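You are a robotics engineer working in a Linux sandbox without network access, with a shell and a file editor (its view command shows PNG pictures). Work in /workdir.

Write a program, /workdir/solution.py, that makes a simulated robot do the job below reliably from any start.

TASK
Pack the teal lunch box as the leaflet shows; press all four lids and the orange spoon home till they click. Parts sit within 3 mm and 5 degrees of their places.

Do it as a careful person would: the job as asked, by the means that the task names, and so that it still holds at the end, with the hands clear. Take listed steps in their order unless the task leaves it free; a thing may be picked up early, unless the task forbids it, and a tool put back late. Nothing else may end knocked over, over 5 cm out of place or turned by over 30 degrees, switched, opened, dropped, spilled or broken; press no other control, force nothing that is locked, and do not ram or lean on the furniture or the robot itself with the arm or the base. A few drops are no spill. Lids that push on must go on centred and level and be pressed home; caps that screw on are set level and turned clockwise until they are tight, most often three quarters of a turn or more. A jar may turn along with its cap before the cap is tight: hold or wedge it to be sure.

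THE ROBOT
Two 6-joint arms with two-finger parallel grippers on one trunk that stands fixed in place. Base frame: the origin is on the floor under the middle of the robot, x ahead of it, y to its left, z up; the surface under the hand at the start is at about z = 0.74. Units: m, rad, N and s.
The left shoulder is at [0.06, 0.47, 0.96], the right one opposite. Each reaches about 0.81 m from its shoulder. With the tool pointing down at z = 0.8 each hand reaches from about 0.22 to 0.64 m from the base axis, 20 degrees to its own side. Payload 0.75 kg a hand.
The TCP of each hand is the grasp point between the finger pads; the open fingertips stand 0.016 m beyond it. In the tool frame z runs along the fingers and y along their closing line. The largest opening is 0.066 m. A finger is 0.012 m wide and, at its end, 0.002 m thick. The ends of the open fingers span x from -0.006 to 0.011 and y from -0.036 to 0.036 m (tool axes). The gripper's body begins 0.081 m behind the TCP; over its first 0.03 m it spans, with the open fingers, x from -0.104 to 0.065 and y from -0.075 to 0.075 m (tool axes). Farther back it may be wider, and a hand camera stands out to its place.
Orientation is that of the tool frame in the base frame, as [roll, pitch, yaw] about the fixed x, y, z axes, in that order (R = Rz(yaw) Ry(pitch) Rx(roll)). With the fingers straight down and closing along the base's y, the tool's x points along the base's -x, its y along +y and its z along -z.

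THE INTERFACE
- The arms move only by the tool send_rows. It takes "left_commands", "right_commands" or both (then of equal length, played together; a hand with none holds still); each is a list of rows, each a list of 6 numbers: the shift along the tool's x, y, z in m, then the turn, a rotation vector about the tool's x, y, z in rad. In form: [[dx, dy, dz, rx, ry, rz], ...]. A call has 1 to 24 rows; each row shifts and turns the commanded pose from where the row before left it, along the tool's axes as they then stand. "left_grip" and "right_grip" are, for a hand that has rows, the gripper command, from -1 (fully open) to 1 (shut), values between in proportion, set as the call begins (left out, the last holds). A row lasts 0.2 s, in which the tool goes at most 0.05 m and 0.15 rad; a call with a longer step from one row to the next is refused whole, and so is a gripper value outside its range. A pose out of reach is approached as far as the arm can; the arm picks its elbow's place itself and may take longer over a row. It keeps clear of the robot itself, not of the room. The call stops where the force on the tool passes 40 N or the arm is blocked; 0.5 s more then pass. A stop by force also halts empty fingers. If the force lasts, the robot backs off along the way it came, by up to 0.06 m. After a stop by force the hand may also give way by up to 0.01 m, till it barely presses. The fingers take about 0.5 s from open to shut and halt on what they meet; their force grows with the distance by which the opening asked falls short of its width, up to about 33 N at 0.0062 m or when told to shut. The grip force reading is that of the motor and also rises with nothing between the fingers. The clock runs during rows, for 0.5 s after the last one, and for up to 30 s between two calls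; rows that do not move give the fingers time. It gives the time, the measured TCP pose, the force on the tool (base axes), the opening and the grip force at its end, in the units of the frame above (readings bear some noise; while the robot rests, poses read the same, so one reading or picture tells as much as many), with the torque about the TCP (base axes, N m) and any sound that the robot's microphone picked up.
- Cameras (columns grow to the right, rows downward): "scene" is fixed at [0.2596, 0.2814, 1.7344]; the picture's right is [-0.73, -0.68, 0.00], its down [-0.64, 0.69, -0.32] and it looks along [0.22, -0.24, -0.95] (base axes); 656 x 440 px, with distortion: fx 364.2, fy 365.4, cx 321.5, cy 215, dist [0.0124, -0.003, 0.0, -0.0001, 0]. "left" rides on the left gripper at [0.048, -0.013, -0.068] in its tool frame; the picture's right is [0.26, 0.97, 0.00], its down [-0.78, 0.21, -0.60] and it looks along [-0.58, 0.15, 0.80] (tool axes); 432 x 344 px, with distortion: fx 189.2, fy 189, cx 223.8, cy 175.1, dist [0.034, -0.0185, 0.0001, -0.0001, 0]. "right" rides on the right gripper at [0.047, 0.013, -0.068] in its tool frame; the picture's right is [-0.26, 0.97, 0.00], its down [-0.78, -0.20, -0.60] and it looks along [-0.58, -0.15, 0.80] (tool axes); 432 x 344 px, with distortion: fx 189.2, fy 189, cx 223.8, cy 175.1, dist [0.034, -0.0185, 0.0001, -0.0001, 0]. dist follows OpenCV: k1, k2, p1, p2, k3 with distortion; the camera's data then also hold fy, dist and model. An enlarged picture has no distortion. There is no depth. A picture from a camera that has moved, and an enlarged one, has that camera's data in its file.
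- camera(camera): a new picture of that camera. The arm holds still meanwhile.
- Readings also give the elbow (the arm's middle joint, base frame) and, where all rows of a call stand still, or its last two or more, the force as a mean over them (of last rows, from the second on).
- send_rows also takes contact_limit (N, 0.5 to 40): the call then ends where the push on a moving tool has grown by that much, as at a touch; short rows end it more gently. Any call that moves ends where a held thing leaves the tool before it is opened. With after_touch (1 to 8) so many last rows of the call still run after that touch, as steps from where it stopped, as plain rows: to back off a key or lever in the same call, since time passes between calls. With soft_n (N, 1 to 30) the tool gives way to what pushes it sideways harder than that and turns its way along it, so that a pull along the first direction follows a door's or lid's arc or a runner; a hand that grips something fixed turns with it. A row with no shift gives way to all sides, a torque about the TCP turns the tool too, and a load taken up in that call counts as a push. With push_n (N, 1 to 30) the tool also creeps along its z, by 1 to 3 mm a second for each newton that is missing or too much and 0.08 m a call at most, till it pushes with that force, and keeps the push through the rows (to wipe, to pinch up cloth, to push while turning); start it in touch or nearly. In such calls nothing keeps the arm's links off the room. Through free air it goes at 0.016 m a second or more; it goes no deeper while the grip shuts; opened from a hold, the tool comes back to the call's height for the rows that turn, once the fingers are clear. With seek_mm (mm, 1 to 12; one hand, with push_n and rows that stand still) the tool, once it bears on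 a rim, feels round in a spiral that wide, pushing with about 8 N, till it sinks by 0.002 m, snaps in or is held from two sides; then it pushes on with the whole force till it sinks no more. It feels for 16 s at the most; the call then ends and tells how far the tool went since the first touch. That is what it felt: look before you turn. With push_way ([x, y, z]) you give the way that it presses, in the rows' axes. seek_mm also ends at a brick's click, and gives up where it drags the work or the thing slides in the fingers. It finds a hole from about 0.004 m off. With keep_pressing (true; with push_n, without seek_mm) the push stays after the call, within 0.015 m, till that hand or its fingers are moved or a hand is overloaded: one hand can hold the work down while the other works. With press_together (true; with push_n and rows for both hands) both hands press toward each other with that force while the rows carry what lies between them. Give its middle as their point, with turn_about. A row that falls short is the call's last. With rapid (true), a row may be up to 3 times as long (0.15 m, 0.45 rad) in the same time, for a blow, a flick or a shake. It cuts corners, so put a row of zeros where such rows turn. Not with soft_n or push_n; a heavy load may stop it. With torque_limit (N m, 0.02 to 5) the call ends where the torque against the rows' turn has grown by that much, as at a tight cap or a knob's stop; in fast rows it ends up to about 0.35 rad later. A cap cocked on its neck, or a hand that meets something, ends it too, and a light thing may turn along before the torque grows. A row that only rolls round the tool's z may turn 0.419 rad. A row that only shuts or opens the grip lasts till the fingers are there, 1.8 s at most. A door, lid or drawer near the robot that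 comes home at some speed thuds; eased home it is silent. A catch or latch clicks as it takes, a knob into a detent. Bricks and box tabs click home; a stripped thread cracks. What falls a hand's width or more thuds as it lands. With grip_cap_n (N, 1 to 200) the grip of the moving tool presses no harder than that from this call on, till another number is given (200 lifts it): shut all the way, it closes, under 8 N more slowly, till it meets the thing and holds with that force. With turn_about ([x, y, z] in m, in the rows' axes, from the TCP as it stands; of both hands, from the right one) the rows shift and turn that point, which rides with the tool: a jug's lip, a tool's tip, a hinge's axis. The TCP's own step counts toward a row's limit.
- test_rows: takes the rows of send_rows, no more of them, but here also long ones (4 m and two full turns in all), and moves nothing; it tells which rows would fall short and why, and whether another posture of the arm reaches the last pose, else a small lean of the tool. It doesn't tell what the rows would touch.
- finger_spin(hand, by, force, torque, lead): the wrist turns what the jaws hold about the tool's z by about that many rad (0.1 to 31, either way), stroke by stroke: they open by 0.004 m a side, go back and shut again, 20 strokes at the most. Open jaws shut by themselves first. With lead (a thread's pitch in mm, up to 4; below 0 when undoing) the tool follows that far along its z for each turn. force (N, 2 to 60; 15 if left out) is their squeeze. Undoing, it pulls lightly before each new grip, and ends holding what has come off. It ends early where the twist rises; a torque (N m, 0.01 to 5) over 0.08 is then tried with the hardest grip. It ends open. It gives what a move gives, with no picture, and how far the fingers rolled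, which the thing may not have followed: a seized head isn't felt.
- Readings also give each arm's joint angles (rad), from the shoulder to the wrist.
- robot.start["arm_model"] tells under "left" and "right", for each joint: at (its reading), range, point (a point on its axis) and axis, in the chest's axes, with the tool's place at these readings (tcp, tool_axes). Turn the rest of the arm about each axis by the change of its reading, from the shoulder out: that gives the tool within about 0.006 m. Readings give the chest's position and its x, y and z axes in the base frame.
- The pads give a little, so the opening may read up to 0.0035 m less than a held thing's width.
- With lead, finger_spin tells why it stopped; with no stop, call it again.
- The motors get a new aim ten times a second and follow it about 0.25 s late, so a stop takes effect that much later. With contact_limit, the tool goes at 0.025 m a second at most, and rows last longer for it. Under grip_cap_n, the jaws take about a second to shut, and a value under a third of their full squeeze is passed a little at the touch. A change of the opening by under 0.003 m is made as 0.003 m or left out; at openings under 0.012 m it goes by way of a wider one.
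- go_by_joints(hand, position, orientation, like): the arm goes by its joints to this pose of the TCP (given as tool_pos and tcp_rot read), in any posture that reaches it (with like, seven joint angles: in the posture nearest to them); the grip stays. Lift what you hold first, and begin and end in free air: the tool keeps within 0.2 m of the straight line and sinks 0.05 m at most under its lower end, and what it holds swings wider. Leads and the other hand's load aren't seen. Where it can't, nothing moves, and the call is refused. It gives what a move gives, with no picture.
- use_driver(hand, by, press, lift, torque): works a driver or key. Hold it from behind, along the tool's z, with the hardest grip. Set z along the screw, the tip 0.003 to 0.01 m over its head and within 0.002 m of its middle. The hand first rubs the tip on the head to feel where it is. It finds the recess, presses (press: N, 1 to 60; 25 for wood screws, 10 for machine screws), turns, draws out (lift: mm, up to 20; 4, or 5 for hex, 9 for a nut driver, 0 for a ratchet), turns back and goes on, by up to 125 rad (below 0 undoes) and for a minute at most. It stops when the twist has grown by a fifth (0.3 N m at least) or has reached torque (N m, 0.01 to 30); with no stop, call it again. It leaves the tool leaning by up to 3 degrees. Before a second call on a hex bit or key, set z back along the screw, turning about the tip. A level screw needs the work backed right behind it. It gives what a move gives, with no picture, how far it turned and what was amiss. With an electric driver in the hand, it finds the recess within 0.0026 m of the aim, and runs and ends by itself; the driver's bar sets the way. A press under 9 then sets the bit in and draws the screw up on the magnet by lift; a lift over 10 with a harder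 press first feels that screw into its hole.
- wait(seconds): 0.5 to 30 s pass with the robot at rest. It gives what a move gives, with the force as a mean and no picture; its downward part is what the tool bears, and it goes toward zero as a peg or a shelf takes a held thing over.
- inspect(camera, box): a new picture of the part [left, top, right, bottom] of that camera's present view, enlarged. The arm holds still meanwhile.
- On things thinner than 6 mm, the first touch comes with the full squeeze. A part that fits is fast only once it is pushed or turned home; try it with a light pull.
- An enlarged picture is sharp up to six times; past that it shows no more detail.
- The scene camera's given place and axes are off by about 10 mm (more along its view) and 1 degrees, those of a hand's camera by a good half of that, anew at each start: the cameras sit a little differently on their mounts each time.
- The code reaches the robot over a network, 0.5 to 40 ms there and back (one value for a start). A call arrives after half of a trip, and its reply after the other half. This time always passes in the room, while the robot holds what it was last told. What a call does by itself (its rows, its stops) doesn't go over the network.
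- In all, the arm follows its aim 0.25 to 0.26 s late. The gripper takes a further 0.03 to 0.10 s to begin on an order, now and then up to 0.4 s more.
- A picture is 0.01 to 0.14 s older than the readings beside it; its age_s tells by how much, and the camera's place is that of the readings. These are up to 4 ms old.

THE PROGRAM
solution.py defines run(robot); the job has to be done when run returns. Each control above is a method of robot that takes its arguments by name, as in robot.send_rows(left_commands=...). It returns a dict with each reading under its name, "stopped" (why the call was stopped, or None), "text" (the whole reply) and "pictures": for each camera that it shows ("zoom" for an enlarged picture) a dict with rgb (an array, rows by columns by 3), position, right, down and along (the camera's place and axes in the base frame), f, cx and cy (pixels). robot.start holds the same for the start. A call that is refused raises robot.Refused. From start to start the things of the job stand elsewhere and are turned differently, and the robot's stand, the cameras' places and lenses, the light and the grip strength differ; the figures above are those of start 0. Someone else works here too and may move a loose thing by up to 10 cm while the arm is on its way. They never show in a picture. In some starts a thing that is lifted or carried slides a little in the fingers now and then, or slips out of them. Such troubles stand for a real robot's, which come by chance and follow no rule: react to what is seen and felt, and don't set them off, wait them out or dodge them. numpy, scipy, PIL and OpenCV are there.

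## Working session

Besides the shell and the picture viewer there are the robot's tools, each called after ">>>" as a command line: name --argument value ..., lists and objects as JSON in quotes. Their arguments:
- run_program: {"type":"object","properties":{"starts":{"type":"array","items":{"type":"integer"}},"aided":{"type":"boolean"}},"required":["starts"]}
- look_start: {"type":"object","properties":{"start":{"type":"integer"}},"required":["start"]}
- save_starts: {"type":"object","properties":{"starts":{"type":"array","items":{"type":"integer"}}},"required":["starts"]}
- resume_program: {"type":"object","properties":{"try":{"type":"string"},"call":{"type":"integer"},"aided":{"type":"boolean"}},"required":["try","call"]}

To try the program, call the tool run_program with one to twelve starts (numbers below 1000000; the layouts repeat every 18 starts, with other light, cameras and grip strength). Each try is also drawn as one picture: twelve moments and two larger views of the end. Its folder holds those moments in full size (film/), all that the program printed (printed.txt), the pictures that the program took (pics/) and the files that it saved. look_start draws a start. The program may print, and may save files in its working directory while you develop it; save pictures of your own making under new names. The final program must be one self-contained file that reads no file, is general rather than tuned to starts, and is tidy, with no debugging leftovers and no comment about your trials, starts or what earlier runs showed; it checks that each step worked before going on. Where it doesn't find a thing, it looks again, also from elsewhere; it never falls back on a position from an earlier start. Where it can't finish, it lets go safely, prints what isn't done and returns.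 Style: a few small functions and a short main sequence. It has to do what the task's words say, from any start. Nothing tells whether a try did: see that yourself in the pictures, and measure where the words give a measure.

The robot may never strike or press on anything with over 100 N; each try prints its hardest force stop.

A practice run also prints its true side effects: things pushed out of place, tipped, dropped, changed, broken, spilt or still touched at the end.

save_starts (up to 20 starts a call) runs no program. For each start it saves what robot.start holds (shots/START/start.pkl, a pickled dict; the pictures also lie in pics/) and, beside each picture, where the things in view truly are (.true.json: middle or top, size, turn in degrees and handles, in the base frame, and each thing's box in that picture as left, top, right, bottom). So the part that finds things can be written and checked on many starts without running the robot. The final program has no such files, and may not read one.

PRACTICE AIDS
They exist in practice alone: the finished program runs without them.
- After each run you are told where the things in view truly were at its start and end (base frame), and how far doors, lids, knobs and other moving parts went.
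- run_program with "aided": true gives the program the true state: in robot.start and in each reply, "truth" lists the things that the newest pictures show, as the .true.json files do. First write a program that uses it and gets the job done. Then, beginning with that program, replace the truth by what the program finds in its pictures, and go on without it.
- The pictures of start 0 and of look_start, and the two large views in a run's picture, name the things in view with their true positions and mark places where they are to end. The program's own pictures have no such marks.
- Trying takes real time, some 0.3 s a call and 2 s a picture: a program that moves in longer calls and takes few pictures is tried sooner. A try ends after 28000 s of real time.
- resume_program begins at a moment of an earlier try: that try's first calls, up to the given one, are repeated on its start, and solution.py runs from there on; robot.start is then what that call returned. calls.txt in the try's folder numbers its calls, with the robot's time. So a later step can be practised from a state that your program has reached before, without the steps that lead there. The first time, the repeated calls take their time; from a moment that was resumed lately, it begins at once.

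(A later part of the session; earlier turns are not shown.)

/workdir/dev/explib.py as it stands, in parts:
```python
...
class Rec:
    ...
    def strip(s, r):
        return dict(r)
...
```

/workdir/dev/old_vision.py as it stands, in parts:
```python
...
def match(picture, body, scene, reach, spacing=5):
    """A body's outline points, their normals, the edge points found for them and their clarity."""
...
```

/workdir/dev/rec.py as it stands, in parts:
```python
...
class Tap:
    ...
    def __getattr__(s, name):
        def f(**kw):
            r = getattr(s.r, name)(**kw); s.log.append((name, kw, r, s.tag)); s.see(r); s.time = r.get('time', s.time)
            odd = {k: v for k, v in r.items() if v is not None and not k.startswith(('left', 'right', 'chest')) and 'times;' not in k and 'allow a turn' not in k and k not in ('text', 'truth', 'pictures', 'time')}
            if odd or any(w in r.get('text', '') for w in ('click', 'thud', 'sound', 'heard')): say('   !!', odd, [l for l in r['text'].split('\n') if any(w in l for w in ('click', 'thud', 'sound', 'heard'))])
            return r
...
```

```bash
cd /workdir; cat > lg <<'EOF'
#!/usr/bin/env python3
# lg RUN [from to] [-v]: compact log
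import sys,re
a=[x for x in sys.argv[1:] if x[0]!='-']; v='-v' in sys.argv; q='-q' in sys.argv
lo,hi=(int(a[1]),int(a[2])) if len(a)>2 else (16,10**9)
cur=''; out=[]; n=0
def rnd(t): return re.sub(r'\s+',' ',re.sub(r'-?\d+\.\d*',lambda m:('%.1f'%float(m.group())).replace('-0.0','0').replace('.0','') if ':' not in t[max(0,m.start()-1):m.start()] else m.group()[1:],t)).replace('[ ','[').replace(' ]',']')
for l in open(f'/workdir/runs/{a[0]}/log.txt'):
    m=re.match(r'\[(\d+) (\d+) \d+\] (.*)',l)
    if not m:
        if lo<=n<=hi: print(l.rstrip()[:200])
        continue
    n,t=int(m.group(1)),m.group(3).strip()
    w=t.split()
    if w[0] in('fetch','deliver'): cur=''.join(x[:3] for x in w[1:])
    if not lo<=n<=hi or (w[0] in('choose_grip','choose_seat','choose_stand','seek') and '->' not in t): continue
    if q and w[0] in('look','in','swoop','grip','choose_seat','deliver','seek'): continue
    if w[0]=='swoop':
        if not v: continue
    if w[0]=='grip' and not v and w[2]!='0.0': continue
    if w[0]=='look': t=' '.join(x for x in w if ':' not in x or x.startswith(('teal',cur or 'teal')))
    if w[0]=='in' and not v: t=t[t.index('in box'):]; t='   '+re.sub(r'true \[.*?\] yaw \S+ ','',t)
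    print(n,rnd(t)[:260])
EOF
chmod +x lg; ./lg 013_start0; ./lg 013_start3
```

```text
17 look r [0.4 0.3 0 0 0.1 0.2] tealunbox:.76/262
20 look l [7.2 4.8 3.5 -0.8 0.9 -1.2] tealunbox:.78/55
23 look l [0.5 -0.5 -0.8 -0.1 0.1 0] tealunbox:.75/98
28 lower True [-1.2 1.8 -0.6 0.5 0 0.1]
29 grip l 0 -> 2.5 32.7
33 find_again teal lunch box
36 look l [9.2 1.5 1.2 -0.5 0.4 -0.2]
36 look l [-0.1 0.2 0.1 0 0.1 0] tealunbox:.65/129
36 seek -> True cpu 2.2
36 fetch long divider
36 choose_grip -> [-20 0 31.9] [-24 0 180] cpu 0.1
38 look l [1.4 0.1 0.4 -0.1 -0.1 0] tealunbox:.82/251 londiv:.69/63
41 look r [3.9 5.1 -1.9 -0.7 -0.8 -0.7] tealunbox:.76/29 londiv:.94/65
46 look r [0.2 -0.1 0.8 -0.3 0 0] tealunbox:.58/32 londiv:.97/116
48 lower True [0.5 -0.4 0.3 -0.3 -0.2 0.3]
49 grip r 0 -> 1.9 33
50 deliver long divider
50 choose_seat -> (0, np.float64(0)) cpu 0
53 look l [-0.1 0.4 -0.3 0.2 0.1 0.1] r [-6.7 -3.3 1.7 0.5 1 0.2] tealunbox:.71/330 londiv:.91/191
53  in box [6 4.3 83.8 -0.8 1.5 1.3] tilt [2] map-true [-1.4 -0.3 1.9]
57 look l [-0.1 0.1 -0.2 0 0 0] r [-0.2 -0.2 0 0 -0.1 -0.1] tealunbox:.67/355 londiv:.88/201
57  in box [-2.6 14.3 68.1 0.2 2.5 0] tilt [3] map-true [-0.9 -0.8 2.1]
62 look l [0 0.1 0.1 0 0 0] r [-0.1 -0.1 -0.1 0 0 0] tealunbox:.68/380 londiv:.92/201
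62  in box [-2.6 11.8 67.1 0.2 2.5 0.1] tilt [3] map-true [-0.8 -1.3 2.2]
69 lower True [0.3 -1 3.1 -0.6 -0.3 -0.1]
71 look l [-0.1 0.1 -0.3 -0.1 0.1 0] r [0.2 0.1 -0.8 -0.1 -0.2 0] tealunbox:.75/272 londiv:.96/166
71  in box [-1.4 12.7 4.3 0.5 -0.4 -0.1] tilt [0] map-true [-1.7 -0.5 0.4]
77 look l [0.2 0.1 -0.1 0 -0.1 0] r [0.1 0 0.3 0 0 0] tealunbox:.79/296 londiv:.98/203
77 END [0.7 -0.2 0.7 0.4 -0.5 -0.1] true [0.2 11 -2] yaw -0 tilt [0] map-true [0.3 -0.8 1.1]
77 fetch short divider
77 choose_grip -> [0 0 31.9] [-24 -5 0] cpu 0.2
80 look r [-0.7 0.9 0.7 0 0.1 0.5] tealunbox:.50/16 shodiv:.91/64
85 look r [0.5 0 0 -0.1 0.4 -0.1] tealunbox:.56/14 shodiv:.87/101
89 lower True [-0.6 0.5 -1.2 0 0.5 0]
90 grip r 0 -> 1.9 33.1
91 deliver short divider
91 choose_seat -> (0, np.float64(0)) cpu 0
94 look l [0.4 0.1 0.2 -0.1 0 0.1] r [-2.1 -1.2 -4 -0.4 -0.4 1] tealunbox:.78/367 shodiv:.85/140
94  in box [15.1 -32 74.5 -4.4 -5.6 91.6] tilt [5, 0] map-true [-0.9 -1.1 1.4]
98 look l [-0.1 0.1 0.1 0 0 0] r [0 -0.2 0.1 0 0 -0.2] tealunbox:.86/372 shodiv:.87/146
98  in box [6.1 -30 62.7 0.6 -0.1 90] tilt [1, 0] map-true [-0.3 -1.1 1.8]
102 look l [0.1 0 0.1 0 0 0] r [-0.1 0 0.4 0 0 0] tealunbox:.87/368 shodiv:.85/146
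102  in box [6.7 -30.6 60.9 0.1 -0.4 90] tilt [1, 0] map-true [-0.9 -0.6 2]
108 lower True [-0.1 0.4 3.4 -0.2 0.1 0.3]
110 look l [-0.1 0.1 0.1 0 -0.1 0] r [0.3 -0.4 -0.2 0 0.1 -0.1] tealunbox:.75/290 shodiv:.91/66
110  in box [6 -32.5 5.7 -0.6 0.1 90] tilt [1, 0] map-true [-0.6 -1.2 1.8]
116 look l [0.1 -0.1 0.2 0 0.1 0] r [-0.6 0.4 0.2 0 -0.1 0.1] tealunbox:.83/335 shodiv:.93/100
116 END [-0.2 0.1 1.1 0.8 -0.3 -0.4] true [6.4 -32.1 -2] yaw -91 tilt [0, 0] map-true [-0.8 -0.6 1.4]
116 fetch short divider
116 choose_grip -> [0 0 30] [0 0 0] cpu 0.2
119 look r [1.8 -2.6 -1.8 0.4 -0.1 0.8] tealunbox:.77/73 shodiv:.43/24 shodiv:.41/65
124 look r [0 0 0 0 0 0] tealunbox:.77/61 shodiv:.42/27 shodiv:.40/76
126 lower True [-3 -0.7 -1.4 -0.3 0.5 0.4]
127 grip r 0 -> 0 24.5
128 deliver short divider
128 choose_seat -> (0, np.float64(0)) cpu 0
131 look l [0.1 0.1 0.1 0 0 0.1] r [2.4 1.3 1.7 -0.6 -0.3 -0.2] tealunbox:.81/337 shodiv:.87/137 shodiv:.10/145
131  in box [46 -30.3 74.5 -1.8 -1.6 89.1] tilt [0, 0] map-true [38.7 1.9 70.6]
135 look l [0 0 0.1 0 0 0] r [0.1 0.1 0.3 0 -0.1 -0.1] tealunbox:.84/347 shodiv:.85/140 shodiv:.23/145
135  in box [38.1 -30.2 60.9 -0.1 -0.1 90.1] tilt [0, 0] map-true [31.6 1.9 57]
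139 look l [-0.2 0.1 0.1 0 0 0] r [0.1 -0.1 -0.3 0 0 0] tealunbox:.82/347 shodiv:.85/137 shodiv:.23/147
139  in box [37.9 -30.1 61 0 0.1 90] tilt [0, 0] map-true [31.5 2 57]
145 lower True [-0.2 -2.9 -2.5 -1 0.5 0.3]
147 look l [0 0.1 0.2 0 0 0] r [-0.5 -0.7 1 -0.2 0.2 0.1] tealunbox:.75/256 shodiv:.83/131 shodiv:.32/61
147  in box [41.6 -33.5 1.4 -1.5 -0.3 90.5] tilt [0, 0] map-true [34.7 -1.1 -2.5]
153 look l [-0.2 -0.3 0 0 0 0] r [0.4 0.2 -1 0.5 -0.2 -0.3] tealunbox:.86/391 shodiv:.76/160 shodiv:.22/94
153 END [0 0 0 0 0 0] true [6 -31 -2] yaw -89 tilt [1, 0] map-true [32 -1.5 0.4]
153 cpu 33.8
17 look r [0.2 0.8 1 -0.1 0.2 0.1] tealunbox:.75/244
20 look l [-3 -2 -0.7 -0.6 -0.6 0.8] tealunbox:.88/118
24 look l [0 0 0.1 0 0 0] tealunbox:.85/107
26 lower True [-2 1.4 -2.5 0.3 0.5 -0.3]
27 grip l 0 -> 2.5 32.8
31 find_again teal lunch box
34 look l [-2.1 21.4 5.2 -2.2 0.7 -1.3]
34 look l [0.1 0.1 0 0 0 0] tealunbox:.76/174
34 seek -> True cpu 2
34 fetch long divider
34 choose_grip -> [65 0 32.8] [-35 0 180] cpu 0.1
36 look l [-5.6 -0.2 -1.9 0.4 0.7 -0.2] tealunbox:.82/245 londiv:.51/78
39 look r [-1 -0.3 -0.1 2.2 0.9 1] tealunbox:.56/35 londiv:.82/96
44 look r [-0.6 0 0.1 0 -0.2 0] tealunbox:.53/32 londiv:.74/83
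49 lower True [-0.2 0.7 -0.3 -0.1 0 0.2]
50 grip r 0 -> 1.8 32.7
51 deliver long divider
51 choose_seat -> (0, np.float64(0)) cpu 0
54 look l [-0.3 0 -1.4 -0.3 0.2 0] r [2.8 1.4 -1.1 1 -0.7 0.3] tealunbox:.81/330 londiv:.85/226
54  in box [-3 9.7 84.9 0.1 3.5 0.6] tilt [4] map-true [0.7 -0.2 1]
60 look l [0.1 0.2 -0.4 0 0 0] r [-0.1 -0.8 0.3 0.2 0.1 0.2] tealunbox:.78/333 londiv:.87/234
60  in box [-3.4 13 72.1 -0.2 3 0.1] tilt [3] map-true [0.2 0.1 0.2]
66 look l [0.1 0.1 -0.4 0 0 0] r [0 -0.1 0.2 0.1 0.1 0.1] tealunbox:.77/336 londiv:.87/234
66  in box [-2.6 12.8 67.3 -0.8 2.7 -0.6] tilt [3] map-true [0.9 0.2 0.4]
73 lower True [-0.6 1.2 2.3 -0.2 -0.2 0.3]
75 look l [-0.2 0.2 0.2 0 -0.2 0] r [2 -2.5 -0.6 0.4 0.3 0.1] tealunbox:.72/366 londiv:.83/146
75  in box [1.7 13.1 5.1 0.2 -0.1 -0.1] tilt [0] map-true [1.8 1 0.2]
81 look l [0.1 -0.2 0 0 0 0] r [-0.7 1 0.6 -0.1 0.2 0] tealunbox:.72/468 londiv:.91/153
81 END [-1.2 1.6 -0.8 0.8 -0.5 -0.5] true [0.8 10 -2] yaw 0 tilt [0] map-true [-2.3 1.7 -0.4]
81 fetch short divider
81 TROUBLE no grip reaches both the thing and its place
81 fetch short divider
81 TROUBLE no grip reaches both the thing and its place
81 fetch short divider
81 TROUBLE no grip reaches both the thing and its place
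81 fetch short divider
81 TROUBLE no grip reaches both the thing and its place
81 cpu 21.8
```

```bash
cd /workdir; for s in 0 3 7; do grep "short divider \[" runs/013_start$s/log.txt; done; ./lg 013_start7 16 140 | cut -c1-200; ./lg 013_start7 141 1000 -q | grep -v lower | cut -c1-160
```

```text
[15 24 46] short divider [ 592.96 -217.93  744.  ] -82.0
[15 24 46] short divider [ 373.69 -301.35  744.  ] 95.4
[15 24 44] short divider [631.17 -51.52 744.  ] 90.4
[15 24 44] short divider [641.22 -44.99 744.  ] 94.1
[15 22 41] short divider [ 574.57 -253.9   744.  ] -86.3
[15 22 41] short divider [ 580.22 -375.58  744.  ] -87.5
18 look r [1.1 -8 -1.1 0.6 0 -0.5] tealunbox:.83/128
22 look r [0.1 0 0.1 -0.1 0 0] tealunbox:.80/109
24 lower True [-1.4 -2.3 -2.4 -0.7 0.3 -0.1]
25 grip r 0 -> 2.6 33
29 find_again teal lunch box
32 look r [5.2 -5.4 -2.1 0.4 0.6 0.3]
32 look r [0 0 0 0 0 0] tealunbox:.65/140
32 seek -> True cpu 2.5
32 fetch long divider
32 choose_grip -> [-20 0 31] [-12 5 0] cpu 0.1
34 look l [0.3 0 0.2 0.2 0.1 0.5] tealunbox:.83/268 londiv:.57/75
38 look r [-2.5 -1.4 -3.2 -1.5 -0.6 0.2] londiv:.91/91
45 look r [-0.4 -0.1 0.8 0 -0.3 0] londiv:.82/144
51 lower True [-0.5 1.1 -0.2 -0.1 0.1 0.6]
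52 grip r 0 -> 1.8 32.8
53 deliver long divider
53 choose_seat -> (0, np.float64(0)) cpu 0
56 look l [-0.2 0.4 -0.5 0.2 0.1 0.1] r [2.6 0 -2.2 -0.7 -0.3 -0.1] tealunbox:.77/292 londiv:.80/255
56  in box [-0.6 9.1 76.3 1.8 1.8 -0.6] tilt [3] map-true [-32.8 0.2 1.3]
60 look l [-0.1 0 0 0 0 0] r [0.4 0.2 0.1 0 -0.1 0] tealunbox:.70/346 londiv:.74/263
60  in box [-3.6 12.5 65.7 -0.2 3.2 -0.1] tilt [3] map-true [-32 -0.5 1.7]
68 look l [0.1 0.1 0.1 0 0 0] r [-0.1 -0.1 -0.3 0 0 0] tealunbox:.73/339 londiv:.73/264
68  in box [-4.4 13.6 65.1 -0.2 2.3 0.6] tilt [2] map-true [-32.1 -0.3 2.2]
75 look l [0 0.1 0.2 0 0 0] r [0 0 0.1 0 0 0] tealunbox:.69/339 londiv:.72/264
75  in box [-1.6 14.3 67.7 0.1 1.8 0.1] tilt [2] map-true [-32.5 0.2 1.8]
82 look l [0 0.1 0 0 0 0] r [-0.1 -0.1 0 0 0 0] tealunbox:.71/340 londiv:.73/263
82  in box [-1.6 12.7 64.4 -0.1 2.3 0] tilt [2] map-true [-31.4 -0.4 1.4]
88 lower False [1.7 -1.6 16.2 -0.3 0.3 0]
90 look l [0 0.1 0.3 0 0.1 0] r [-0.3 -0.5 0.4 0 0 -0.1] tealunbox:.75/297 londiv:.76/221
90  in box [0.6 9.9 24 -1.3 -17.1 -0.1] tilt [17] map-true [-40.9 -0.8 -11.9]
93 look l [0 0 -0.3 0 -0.1 0] r [-0.2 1.2 -0.1 0 -0.1 0.1] tealunbox:.74/301 londiv:.69/245
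93  in box [1.1 10.8 98.2 -0.8 -17.5 -0.3] tilt [17] map-true [-40.6 -0.1 -12.8]
111 look l [0 0.2 0.4 -0.1 0 0] r [1.4 0.3 1.2 0 -0.1 -0.3] tealunbox:.79/298 londiv:.65/262
111  in box [-13.6 -3.4 73.2 0.6 1.3 -0.2] tilt [2] map-true [-43.3 0.3 1.2]
129 look l [0 0 0.3 0 0 0] r [0 -0.1 -0.2 -0.1 -0.1 0] tealunbox:.76/321 londiv:.70/267
129  in box [-13.1 -5.4 62.8 0.4 1.7 0] tilt [2] map-true [-43.7 0.4 2.9]
343 END [0 0 0 0 0 0] true [45.6 -46.4 8] yaw -1 tilt [90] map-true [-45.6 56.9 -9.6]
343 fetch short divider
343 choose_grip -> [0 0 31] [-12 0 0] cpu 0.2
444 !! {'stopped': 'stopped in row 3 (right hand): the force on the tool passed its limit at 40 N (the readings are from after the stop); the commanded pose is 
444 TROUBLE the right arm was stopped: stopped in row 3 (right hand): the force on the tool passed its limit at 40 N (the readings are from after the stop); the
445 !! {'stops so far': '1, the hardest at 40 N'} []
448 !! {'stops so far': '1, the hardest at 40 N'} []
449 !! {'stops so far': '1, the hardest at 40 N'} []
450 !! {'stops so far': '1, the hardest at 40 N'} []
451 !! {'stops so far': '1, the hardest at 40 N'} []
452 !! {'stops so far': '1, the hardest at 40 N'} []
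453 !! {'stops so far': '1, the hardest at 40 N'} []
454 !! {'stops so far': '1, the hardest at 40 N'} []
455 !! {'stops so far': '1, the hardest at 40 N'} []
456 !! {'stops so far': '1, the hardest at 40 N'} []
457 !! {'stops so far': '1, the hardest at 40 N'} []
458 !! {'stops so far': '1, the hardest at 40 N'} []
459 !! {'stops so far': '1, the hardest at 40 N'} []
460 !! {'stops so far': '1, the hardest at 40 N'} []
461 !! {'stops so far': '1, the hardest at 40 N'} []
462 !! {'stops so far': '1, the hardest at 40 N'} []
463 !! {'stops so far': '1, the hardest at 40 N'} []
466 !! {'stops so far': '1, the hardest at 40 N'} []
467 !! {'stops so far': '1, the hardest at 40 N'} []
468 !! {'stops so far': '1, the hardest at 40 N'} []
469 !! {'stops so far': '1, the hardest at 40 N'} []
470 !! {'stops so far': '1, the hardest at 40 N'} []
471 !! {'stops so far': '1, the hardest at 40 N'} []
472 !! {'stops so far': '1, the hardest at 40 N'} []
473 !! {'stops so far': '1, the hardest at 40 N'} []
474 !! {'stops so far': '1, the hardest at 40 N'} []
477 !! {'stops so far': '1, the hardest at 40 N'} []
478 !! {'stops so far': '1, the hardest at 40 N'} []
479 !! {'stops so far': '1, the hardest at 40 N'} []
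480 !! {'stops so far': '1, the hardest at 40 N'} []
481 !! {'stops so far': '1, the hardest at 40 N'} []
482 !! {'stops so far': '1, the hardest at 40 N'} []
483 !! {'stops so far': '1, the hardest at 40 N'} []
484 !! {'stops so far': '1, the hardest at 40 N'} []
485 !! {'stops so far': '1, the hardest at 40 N'} []
486 !! {'stops so far': '1, the hardest at 40 N'} []
487 !! {'stops so far': '1, the hardest at 40 N'} []
488 !! {'stops so far': '1, the hardest at 40 N'} []
489 !! {'stops so far': '1, the hardest at 40 N'} []
490 !! {'stops so far': '1, the hardest at 40 N'} []
491 !! {'stops so far': '1, the hardest at 40 N'} []
492 !! {'stops so far': '1, the hardest at 40 N'} []
495 !! {'stops so far': '1, the hardest at 40 N'} []
496 !! {'stops so far': '1, the hardest at 40 N'} []
497 !! {'stops so far': '1, the hardest at 40 N'} []
498 !! {'stops so far': '1, the hardest at 40 N'} []
499 !! {'stops so far': '1, the hardest at 40 N'} []
500 !! {'stops so far': '1, the hardest at 40 N'} []
501 !! {'stops so far': '1, the hardest at 40 N'} []
502 !! {'stops so far': '1, the hardest at 40 N'} []
503 !! {'stops so far': '1, the hardest at 40 N'} []
504 !! {'stops so far': '1, the hardest at 40 N'} []
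505 !! {'stops so far': '1, the hardest at 40 N'} []
506 !! {'stops so far': '1, the hardest at 40 N'} []
507 !! {'stops so far': '1, the hardest at 40 N'} []
510 !! {'stops so far': '1, the hardest at 40 N'} []
511 !! {'stops so far': '1, the hardest at 40 N'} []
512 !! {'stops so far': '1, the hardest at 40 N'} []
513 !! {'stops so far': '1, the hardest at 40 N'} []
514 !! {'stops so far': '1, the hardest at 40 N'} []
515 !! {'stops so far': '1, the hardest at 40 N'} []
516 !! {'stops so far': '1, the hardest at 40 N'} []
517 !! {'stops so far': '1, the hardest at 40 N'} []
518 !! {'stops so far': '1, the hardest at 40 N'} []
519 !! {'stops so far': '1, the hardest at 40 N'} []
520 !! {'stops so far': '1, the hardest at 40 N'} []
521 !! {'stops so far': '1, the hardest at 40 N'} []
522 !! {'stops so far': '1, the hardest at 40 N'} []
525 !! {'stops so far': '1, the hardest at 40 N'} []
526 !! {'stops so far': '1, the hardest at 40 N'} []
527 !! {'stops so far': '1, the hardest at 40 N'} []
528 !! {'stops so far': '1, the hardest at 40 N'} []
529 !! {'stops so far': '1, the hardest at 40 N'} []
530 !! {'stops so far': '1, the hardest at 40 N'} []
533 !! {'stops so far': '1, the hardest at 40 N'} []
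536 !! {'stops so far': '1, the hardest at 40 N'} []
537 !! {'stops so far': '1, the hardest at 40 N'} []
538 !! {'stops so far': '1, the hardest at 40 N'} []
539 !! {'stops so far': '1, the hardest at 40 N'} []
542 !! {'stops so far': '1, the hardest at 40 N'} []
543 !! {'stops so far': '1, the hardest at 40 N'} []
544 !! {'stops so far': '1, the hardest at 40 N'} []
545 !! {'stops so far': '1, the hardest at 40 N'} []
546 !! {'stops so far': '1, the hardest at 40 N'} []
547 !! {'stops so far': '1, the hardest at 40 N'} []
548 !! {'stops so far': '1, the hardest at 40 N'} []
549 !! {'stops so far': '1, the hardest at 40 N'} []
550 !! {'stops so far': '1, the hardest at 40 N'} []
551 !! {'stops so far': '1, the hardest at 40 N'} []
552 !! {'stops so far': '1, the hardest at 40 N'} []
555 !! {'stops so far': '1, the hardest at 40 N'} []
556 !! {'stops so far': '1, the hardest at 40 N'} []
557 !! {'stops so far': '1, the hardest at 40 N'} []
558 !! {'stops so far': '1, the hardest at 40 N'} []
559 !! {'stops so far': '1, the hardest at 40 N'} []
562 !! {'stops so far': '1, the hardest at 40 N'} []
565 !! {'stops so far': '1, the hardest at 40 N'} []
566 !! {'stops so far': '1, the hardest at 40 N'} []
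567 !! {'stops so far': '1, the hardest at 40 N'} []
568 !! {'stops so far': '1, the hardest at 40 N'} []
571 !! {'stops so far': '1, the hardest at 40 N'} []
572 !! {'stops so far': '1, the hardest at 40 N'} []
573 !! {'stops so far': '1, the hardest at 40 N'} []
574 !! {'stops so far': '1, the hardest at 40 N'} []
575 !! {'stops so far': '1, the hardest at 40 N'} []
578 !! {'stops so far': '1, the hardest at 40 N'} []
579 !! {'stops so far': '1, the hardest at 40 N'} []
580 !! {'stops so far': '1, the hardest at 40 N'} []
581 !! {'stops so far': '1, the hardest at 40 N'} []
582 !! {'stops so far': '1, the hardest at 40 N'} []
585 !! {'stops so far': '1, the hardest at 40 N'} []
588 !! {'stops so far': '1, the hardest at 40 N'} []
589 !! {'stops so far': '1, the hardest at 40 N'} []
590 !! {'stops so far': '1, the hardest at 40 N'} []
591 !! {'stops so far': '1, the hardest at 40 N'} []
593 END [0 0 0 0 0 0] true [-46.2 -27.3 -18] yaw -61 tilt [74, 7] map-true [52.2 -5.2 16.4]
593 fetch short divider
593 choose_grip -> [0 0 31] [-12 0 180] cpu 0.2
594 !! {'stops so far': '1, the hardest at 40 N'} []
595 !! {'stops so far': '1, the hardest at 40 N'} []
597 !! {'stops so far': '1, the hardest at 40 N'} []
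598 !! {'stops so far': '1, the hardest at 40 N'} []
599 !! {'stops so far': '1, the hardest at 40 N'} []
600 !! {'stops so far': '1, the hardest at 40 N'} []
601 !! {'stops so far': '1, the hardest at 40 N'} []
602 !! {'stops so far': '1, the hardest at 40 N'} []
604 !! {'stops so far': '1, the hardest at 40 N'} []
605 !! {'stops so far': '1, the hardest at 40 N'} []
606 !! {'stops so far': '1, the hardest at 40 N'} []
607 !! {'stops so far': '1, the hardest at 40 N'} []
608 !! {'stops so far': '1, the hardest at 40 N'} []
611 !! {'stops so far': '1, the hardest at 40 N'} []
612 !! {'stops so far': '1, the hardest at 40 N'} []
613 !! {'stops so far': '1, the hardest at 40 N'} []
614 !! {'stops so far': '1, the hardest at 40 N'} []
615 !! {'stops so far': '1, the hardest at 40 N'} []
616 !! {'stops so far': '1, the hardest at 40 N'} []
617 !! {'stops so far': '1, the hardest at 40 N'} []
618 !! {'stops so far': '1, the hardest at 40 N'} []
619 !! {'stops so far': '1, the hardest at 40 N'} []
622 !! {'stops so far': '1, the hardest at 40 N'} []
623 !! {'stops so far': '1, the hardest at 40 N'} []
624 !! {'stops so far': '1, the hardest at 40 N'} []
625 !! {'stops so far': '1, the hardest at 40 N'} []
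626 !! {'stops so far': '1, the hardest at 40 N'} []
627 !! {'stops so far': '1, the hardest at 40 N'} []
628 !! {'stops so far': '1, the hardest at 40 N'} []
631 !! {'stops so far': '1, the hardest at 40 N'} []
632 !! {'stops so far': '1, the hardest at 40 N'} []
633 !! {'stops so far': '1, the hardest at 40 N'} []
634 !! {'stops so far': '1, the hardest at 40 N'} []
637 !! {'stops so far': '1, the hardest at 40 N'} []
638 !! {'stops so far': '1, the hardest at 40 N'} []
639 !! {'stops so far': '1, the hardest at 40 N'} []
642 !! {'stops so far': '1, the hardest at 40 N'} []
643 !! {'stops so far': '1, the hardest at 40 N'} []
644 !! {'stops so far': '1, the hardest at 40 N'} []
645 !! {'stops so far': '1, the hardest at 40 N'} []
646 !! {'stops so far': '1, the hardest at 40 N'} []
647 !! {'stops so far': '1, the hardest at 40 N'} []
650 !! {'stops so far': '1, the hardest at 40 N'} []
653 !! {'stops so far': '1, the hardest at 40 N'} []
654 !! {'stops so far': '1, the hardest at 40 N'} []
655 !! {'stops so far': '1, the hardest at 40 N'} []
656 !! {'stops so far': '1, the hardest at 40 N'} []
657 !! {'stops so far': '1, the hardest at 40 N'} []
660 !! {'stops so far': '1, the hardest at 40 N'} []
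661 !! {'stops so far': '1, the hardest at 40 N'} []
662 !! {'stops so far': '1, the hardest at 40 N'} []
663 !! {'stops so far': '1, the hardest at 40 N'} []
664 !! {'stops so far': '1, the hardest at 40 N'} []
665 !! {'stops so far': '1, the hardest at 40 N'} []
668 !! {'stops so far': '1, the hardest at 40 N'} []
669 !! {'stops so far': '1, the hardest at 40 N'} []
670 !! {'stops so far': '1, the hardest at 40 N'} []
671 !! {'stops so far': '1, the hardest at 40 N'} []
672 !! {'stops so far': '1, the hardest at 40 N'} []
673 !! {'stops so far': '1, the hardest at 40 N'} []
676 !! {'stops so far': '1, the hardest at 40 N'} []
677 !! {'stops so far': '1, the hardest at 40 N'} []
678 !! {'stops so far': '1, the hardest at 40 N'} []
679 !! {'stops so far': '1, the hardest at 40 N'} []
680 !! {'stops so far': '1, the hardest at 40 N'} []
683 !! {'stops so far': '1, the hardest at 40 N'} []
684 !! {'stops so far': '1, the hardest at 40 N'} []
685 !! {'stops so far': '1, the hardest at 40 N'} []
686 !! {'stops so far': '1, the hardest at 40 N'} []
687 !! {'stops so far': '1, the hardest at 40 N'} []
688 !! {'stops so far': '1, the hardest at 40 N'} []
691 !! {'stops so far': '1, the hardest at 40 N'} []
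694 !! {'stops so far': '1, the hardest at 40 N'} []
695 !! {'stops so far': '1, the hardest at 40 N'} []
696 !! {'stops so far': '1, the hardest at 40 N'} []
699 !! {'stops so far': '1, the hardest at 40 N'} []
700 !! {'stops so far': '1, the hardest at 40 N'} []
701 !! {'stops so far': '1, the hardest at 40 N'} []
702 !! {'stops so far': '1, the hardest at 40 N'} []
703 !! {'stops so far': '1, the hardest at 40 N'} []
704 !! {'stops so far': '1, the hardest at 40 N'} []
707 !! {'stops so far': '1, the hardest at 40 N'} []
708 !! {'stops so far': '1, the hardest at 40 N'} []
709 !! {'stops so far': '1, the hardest at 40 N'} []
710 !! {'stops so far': '1, the hardest at 40 N'} []
711 !! {'stops so far': '1, the hardest at 40 N'} []
712 !! {'stops so far': '1, the hardest at 40 N'} []
715 !! {'stops so far': '1, the hardest at 40 N'} []
718 !! {'stops so far': '1, the hardest at 40 N'} []
719 !! {'stops so far': '1, the hardest at 40 N'} []
720 !! {'stops so far': '1, the hardest at 40 N'} []
721 !! {'stops so far': '1, the hardest at 40 N'} []
723 END [0 0 0 0 0 180] true [50.1 -9.3 -3] yaw -89 tilt [73, 90] map-true [-12.1 -23.2 1.4]
723 cpu 110.6
```

```bash
cd /workdir; sed -i "s/and 'allow a turn' not in k and/and 'allow a turn' not in k and 'so far' not in k and/" dev/rec.py; sed -i "s/    w=t.split()/    w=t.split()\n    if 'stops so far' in t and 'stopped' not in t and 'heard' not in t: continue/" lg; sed -n 1,200p runs/013_start7/log.txt | grep -E '^\[([0-9]|1[0-5]) ' | cut -c1-190 | grep -v -E 'pot|burr|ice|mand|surr'; ls runs/013_start7/ | head -20 | tr '\n' ' '; ./show 013_start7 3 15r 38r 45r 56l 013_start0:15r 013_start3:15r
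```

```text
[3 0 3] seek left   
[5 3 7]   look l [0. 0. 0. 0. 0. 0.] 
[5 3 8]   look l [  1.37  -3.56 -10.07   0.26  -0.09  -0.14] boa:0.87/101
[5 3 9]   look l [ 0.01 -0.05 -0.03  0.01 -0.   -0.  ] tealunbox:0.64/83 boa:0.88/100
[5 3 9]   seek -> True cpu 1.6
[5 3 9] seek left    
[7 9 16]   look r [-11.66 -34.76   0.75   0.74  -0.03  -1.03] tealunbox:0.83/234 boa:0.65/71
[9 11 19]   look l [2.55 0.85 3.46 0.55 0.56 0.24] tealunbox:0.62/87 boa:0.87/163
[9 11 20]   seek -> True cpu 1.2
[9 11 20] seek right   
[11 16 26]   look l [ -5.46 -25.19   2.91   2.02  -0.45  -2.69] tealunbox:0.83/219 boa:0.71/10
[13 19 31]   seek -> True cpu 0.9
[13 19 31] seek right    
[15 22 35]   look r [ 4.54 -1.56  1.69  0.4   0.63  0.15] tealunbox:0.86/24 tra:0.94/168
[15 22 37]   look r [ 0.02 -0.01  0.07  0.02  0.02 -0.01] tealunbox:0.86/24 londiv:0.40/76 tra:0.94/168
[15 22 40]   look r [-0.46 -0.09 -0.07 -0.03  0.03  0.03] tealunbox:0.86/24 londiv:0.41/76 shodiv:0.60/39 shodiv:0.70/40 lunboxlid:0.93/196 tra:0.94/147
[15 22 41]   seek -> True cpu 3.2
[15 22 41] teal lunch box [464.34 -48.48 740.  ] 17.6
[15 22 41] long divider [ 515.6  -281.08  744.  ] -88.3
[15 22 41] short divider [ 574.57 -253.9   744.  ] -86.3
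[15 22 41] short divider [ 580.22 -375.58  744.  ] -87.5
[15 22 41] lunch box lid [ 351.46 -321.32  744.  ] -88.5
[15 22 41] orange spoon [ 470.61 -319.31  744.  ] -88.5
[15 22 41] board [435.41 206.14 740.  ] -86.8
[15 22 41] tray [ 436.48 -319.56  740.  ] -88.5
[15 22 41] choose_stand 
[15 22 47]   choose_stand -> (array([464.34, -48.48]), 18, ('right', '[-75.  -77.5  48. ] [-0.  0. -0.]', array([392.34,  -8.48]), 0)) cpu 1.7
calls.txt film film.png log.pkl log.txt pics printed.txt solution.py states.pkl v0005l.jpg v0007r.jpg v0009l.jpg v0011l.jpg v0013r.jpg v0015r.jpg v0018r.jpg v0022r.jpg v0032r.jpg v0034l.jpg v0038r.jpg 
```

View /workdir/pics/a.png

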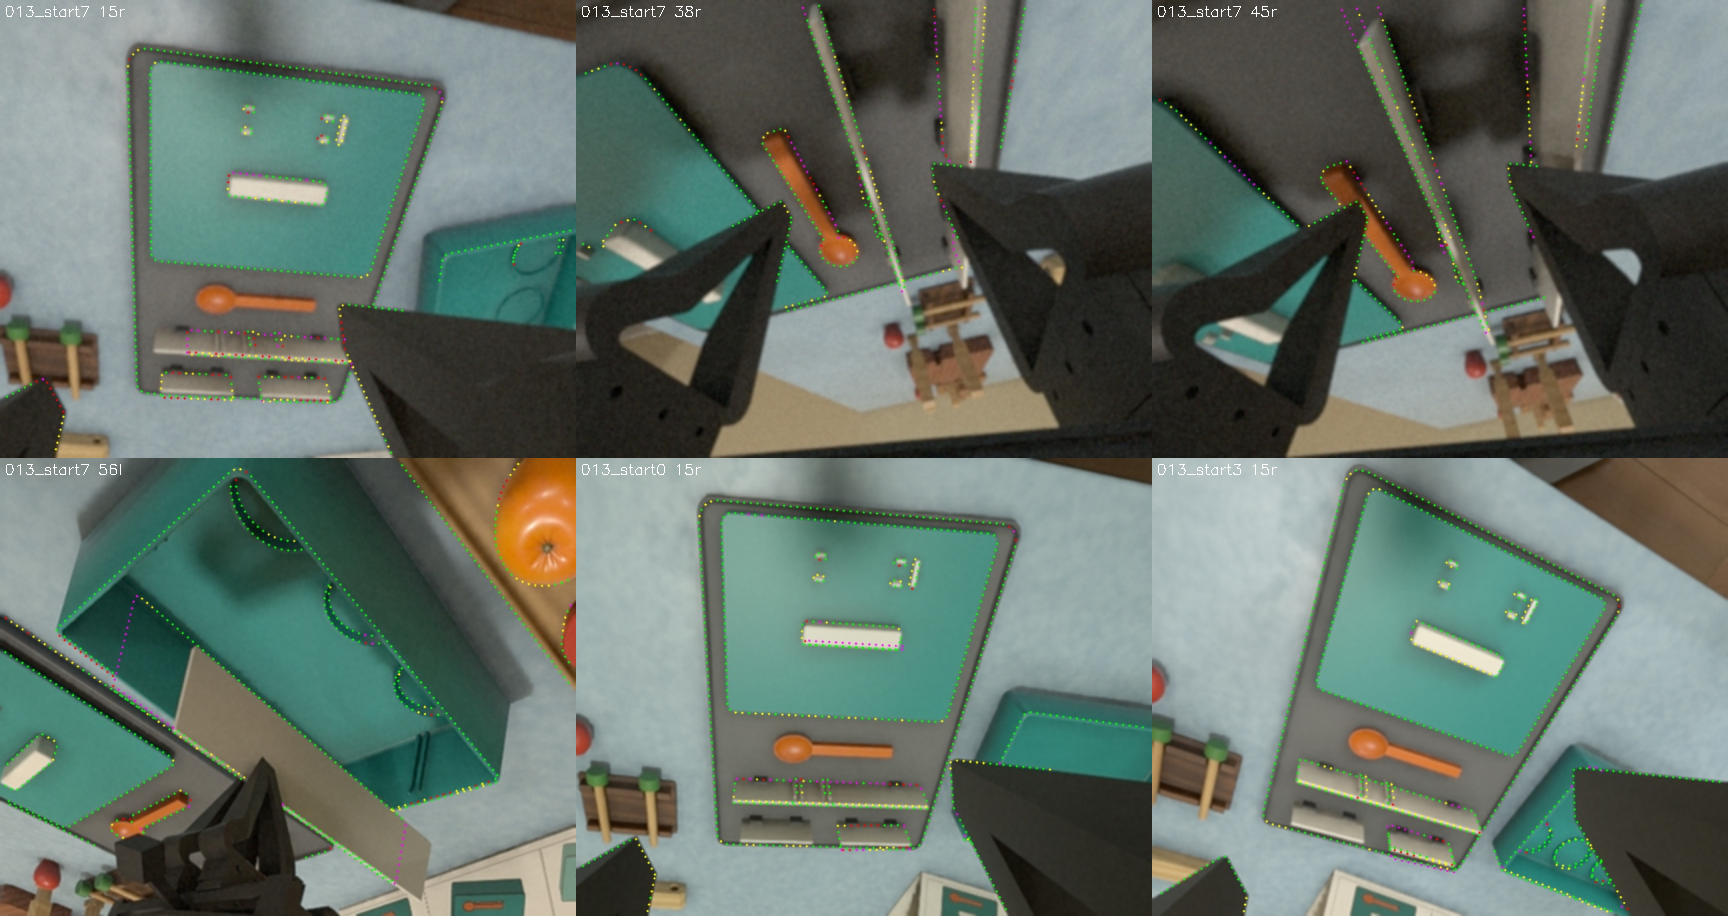

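```bash
cd /workdir; ./lg 013_start15 30 400 | cut -c1-210; ./lg 013_start2 30 400 | grep -v -E "look|seek|choose_seat|deliver" | cut -c1-210
```

```text
30 grip r 0 -> 2.6 31.5
34 find_again teal lunch box
37 look l [-0.1 1.3 4.1 -0.5 -0.2 0.7]
37 look l [0.1 0 0 0 0 0] tealunbox:.91/104
37 seek -> True cpu 1.6
37 fetch lunch box lid
37 choose_grip -> [0 0 13.9] [-24 5 180] cpu 0.1
39 look l [-0.2 0.4 0.4 0 0 0.8] tealunbox:.80/242
42 look r [3.2 8.8 0.9 1.2 -0.5 -0.2] tealunbox:.48/105 lunboxlid:.74/186
52 look r [1.2 -1 -0.1 0.5 0.6 0] tealunbox:.54/106 lunboxlid:.75/191
58 lower True [-0.7 2.1 0.7 0.1 0.6 0.5]
59 grip r 0 -> 16.1 30.7
60 deliver lunch box lid
60 choose_seat -> (0, np.float64(0)) cpu 0
63 look l [0.1 0.3 -0.3 0.2 0.1 0.1] r [1.2 -2 -2.4 0.1 -0.2 -0.8] tealunbox:.21/118 lunboxlid:.64/417
63  in box [-4.8 6.4 70.9 -3.1 0.3 -1] tilt [3] map-true [-1.1 2.5 -0.5]
71 look l [1.2 0.3 2.2 0.1 0.4 0.1] r [-1.7 2.1 1.3 -0.2 0 -0.2] tealunbox:.93/95 lunboxlid:.65/404
71  in box [3.7 -5.8 62.9 -0.1 0.1 0.1] tilt [0] map-true [3.4 -2.8 0.5]
75 look l [-0.3 0.1 -0.6 -0.1 -0.2 0] r [-0.1 0.4 0.4 0 0 0] tealunbox:.92/102 lunboxlid:.67/422
75  in box [3.2 -5.2 61.7 -0.2 0.1 0.1] tilt [0] map-true [7.6 -7.6 1.3]
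80 look l [-0.2 0.1 -0.4 0 -0.1 0] r [-0.1 0.1 0 -0.1 0 0] tealunbox:.91/100 lunboxlid:.65/421
80  in box [4.3 -6.9 63.4 -0.5 0.1 0.1] tilt [1] map-true [11 -12 0.9]
88 look l [-0.1 0.2 -0.1 0 0 0] r [-0.2 -0.1 -0.6 -0.1 0.1 0] tealunbox:.85/97 lunboxlid:.59/410
88  in box [2.7 -4.5 60 -0.2 0.1 0.1] tilt [0] map-true [13.2 -16.3 0.7]
93 look l [-0.2 0.1 0.1 0 0 0.1] r [0.5 0.2 -0.5 -0.1 0.2 -0.1] tealunbox:.71/79 lunboxlid:.57/400
93  in box [3.7 -5.2 60.7 -0.2 -0.3 0] tilt [0] map-true [16.7 -21.7 0.3]
102 look l [-0.6 0.1 0.1 0 0 0.1] r [-0.2 0.3 -0.2 0 -0.1 0.1] tealunbox:.84/45 lunboxlid:.61/387
102  in box [3.6 -6.8 62 -0.6 0.4 0.4] tilt [1] map-true [22.2 -25.5 0.6]
103 lower False [-2.5 5.4 7.8 0 -0.3 0.4]
105 look l [1 -0.5 -0.6 -0.1 0.1 0.2] r [0.8 -0.4 -0.1 0.2 0.2 0.1] tealunbox:.78/36 lunboxlid:.55/389
105  in box [2 -4.4 57.8 0 -0.4 -0.2] tilt [0] map-true [19.5 -24.4 0.4]
109 press False [0.6 -3 -2.4 3.9 5 -4] [([0.7, -1, -0.7], [2.7, -0.4, 10.8]), ([0.6, -1.5, -1.2], [3.4, -2.2, 21.9]), ([0.3, -2, -3.5], [10.3, 3.5, 31.8]), ([0.5, -3.1, -2.2], [-2.5, -3.9, -1.3])]
115 look l [0.8 -0.4 -5.5 -0.3 -0.2 0] r [2.8 -2.5 -3.8 -0.4 -0.4 0.3] tealunbox:.59/76 lunboxlid:.60/419
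115 END [0.3 -1.9 0.3 -1.7 -1.3 -0.6] true [-17.8 22 42] yaw -4 tilt [3] map-true [17.9 -23.4 -5.1]
115 fetch orange spoon
115 choose_grip -> [-20 0 3.5] [-24 5 180] cpu 0.1
118 look r [3.6 7.7 -6.6 -0.1 0.4 0.2] tealunbox:.66/25 oraspo:.93/52
122 look r [0 0.2 0.7 0.1 0.1 0] tealunbox:.77/26 oraspo:.92/57
127 lower True [-6.9 -1.6 -4.1 -0.5 1.4 0]
128 grip r 0 -> 10.9 30.7
129 deliver orange spoon
129 choose_seat -> (0, 1) cpu 0
132 look l [-1.5 -0.8 -2.5 -0.2 -0.3 0.2] r [0.2 -1.3 -1.5 1.3 0.3 0.9] tealunbox:.72/39 oraspo:.72/156
132  in box [14.8 -52.1 87.5 -2.2 -2.3 0.9] tilt [9] map-true [22.1 -22.8 -4.1]
141 look l [-0.3 -0.5 0.3 0 0 0.1] r [0 -1 -0.1 0.1 -0.2 0.1] tealunbox:.82/36 oraspo:.71/157
141  in box [19.4 -52 78.1 -2.1 -1.5 -0.3] tilt [8] map-true [21.7 -22.3 -4.5]
144 look l [-0.4 -1.1 -0.1 0 -0.1 0.2] r [0.4 -0.4 0.6 0 -0.1 0.2] tealunbox:.79/34 oraspo:.74/156
144  in box [19.5 -52.4 76 -2.3 -1.5 -0.2] tilt [8] map-true [21.8 -22.7 -3.6]
145 lower False [1.9 1.5 6.6 0.2 0.1 0.2]
147 look l [0.9 -2.2 -0.6 0.1 0.1 0.1] r [-0.7 -0.1 0.1 -0.4 0 -0.1] tealunbox:.88/37 oraspo:.77/153
147  in box [18.9 -53.1 69.6 -1.8 -1.4 -0.4] tilt [5] map-true [22.1 -22.4 -4]
151 press False [-8.7 -3.2 -21 1 5.7 -1.6] [([-2.2, -0.3, -4.7], [3.8, 5.7, 10.3]), ([-10.2, -4.3, -24.5], [6.2, 5.5, 10.4]), ([-10.1, -4.8, -27.1], [7.5, 4.3, 23.6]), ([-8.6, -3.4, -20.9], [0.7, 0.1, 3.5])]
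157 look l [0 0 0 0 0 0] r [0 0 0 0 0 0]
157 END [0 0 0 0 0 0] true [3.8 -26.7 22] yaw -4 tilt [29] map-true [16.1 -25.2 17.6]
157 cpu 35.9
30 lower True [-0.8 0.6 -2.9 0.1 0.1 -0.1]
31 grip l 0 -> 2.7 32.8
35 find_again teal lunch box
38 fetch lunch box lid
38 choose_grip -> [0 0 13.9] [-24 0 180] cpu 0.1
51 lower True [-5.1 -0.7 -1.3 0.1 0.8 0.1]
52 grip r 0 -> 15.3 32.8
56  in box [4.5 7.5 70.9 -0.3 -0.6 -0.1] tilt [1] map-true [-0.8 0.7 1.5]
61  in box [-1.5 -3.5 57.4 -0.9 -0.2 -0.5] tilt [0] map-true [-3.6 -2.3 -1]
70  in box [-6.4 -4.3 64.2 0 -0.3 0] tilt [0] map-true [-9.5 -7.2 -1.2]
74  in box [-7 -3.8 63.4 0.2 0.3 0.1] tilt [1] map-true [-15.1 -12.7 -1]
84  in box [-5.9 -3 61.7 0.2 0.1 0.1] tilt [1] map-true [-21.1 -15.8 -0.7]
94  in box [-6.3 -3.1 61.8 0 -0.2 0] tilt [1] map-true [-28.6 -20.8 -1.6]
104  in box [-3.4 -2.8 60.2 -0.3 0.3 0.6] tilt [1] map-true [-31.7 -24.2 -1.2]
105 lower False [-1.8 3.4 5.6 0.5 0.7 -0.1]
107  in box [-5.1 -1.8 56.7 -1.4 0.3 0.5] tilt [1] map-true [-33.5 -24 -0.7]
111 press False [-0.8 -2.7 0.3 -1.8 -2.9 1.6] [([-0.1, -0.2, 0.2], [0.7, 4.3, 10.6]), ([-0.4, -1, 0.1], [1.5, 7.3, 21.4]), ([-0.6, -1.3, -0.2], [2.8, 11.5, 33.7]), ([-0.8, -2.8, 0.5], [1.3, 2.4, 3.9])]
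117 END [-4.3 -2.9 4.2 -2.3 1.4 1] true [32.2 9.4 42] yaw -0 tilt [3] map-true [-36.1 -11.8 -1.2]
117 fetch orange spoon
117 choose_grip -> [-20 0 2.5] [-12 0 180] cpu 0.1
132 lower True [-5.8 -2.1 -1.5 -0.7 1.1 0.2]
133 grip r 0 -> 10.9 32.8
137  in box [18.4 -51.5 96.8 -1.2 0.3 2.2] tilt [4] map-true [-33.8 -9.4 -1.9]
142  in box [16.8 -50.4 84.7 -2.3 1.4 0.9] tilt [5] map-true [-33.4 -9.3 -0.9]
151  in box [17.3 -52.1 79.4 -2.8 1.5 0.5] tilt [5] map-true [-33.8 -10 -1.3]
152 lower True [-3.5 1.7 2.8 -0.1 0.8 -0.5]
154  in box [15.7 -55.5 68 -3 1.2 0.6] tilt [5] map-true [-34.5 -10.4 -1.7]
158 press False [-0.9 -7.1 -12.2 -2.7 -2 2.1] [([1.7, -1.8, -1.4], [1.1, 2, 6.6]), ([-0.8, -6.7, -12.2], [-0.3, 4.8, 11.3]), ([-1, -6.8, -12.6], [0.2, 5.4, 20.6]), ([-1.1, -7.1, -12.1], [-1.3, 0, 0.9])]
164 END [-0.9 0.5 2.8 -0.8 2.5 0.1] true [55.3 -40 47] yaw 1 tilt [4] map-true [-39.2 -10.2 -1.1]
164 cpu 33.8
```

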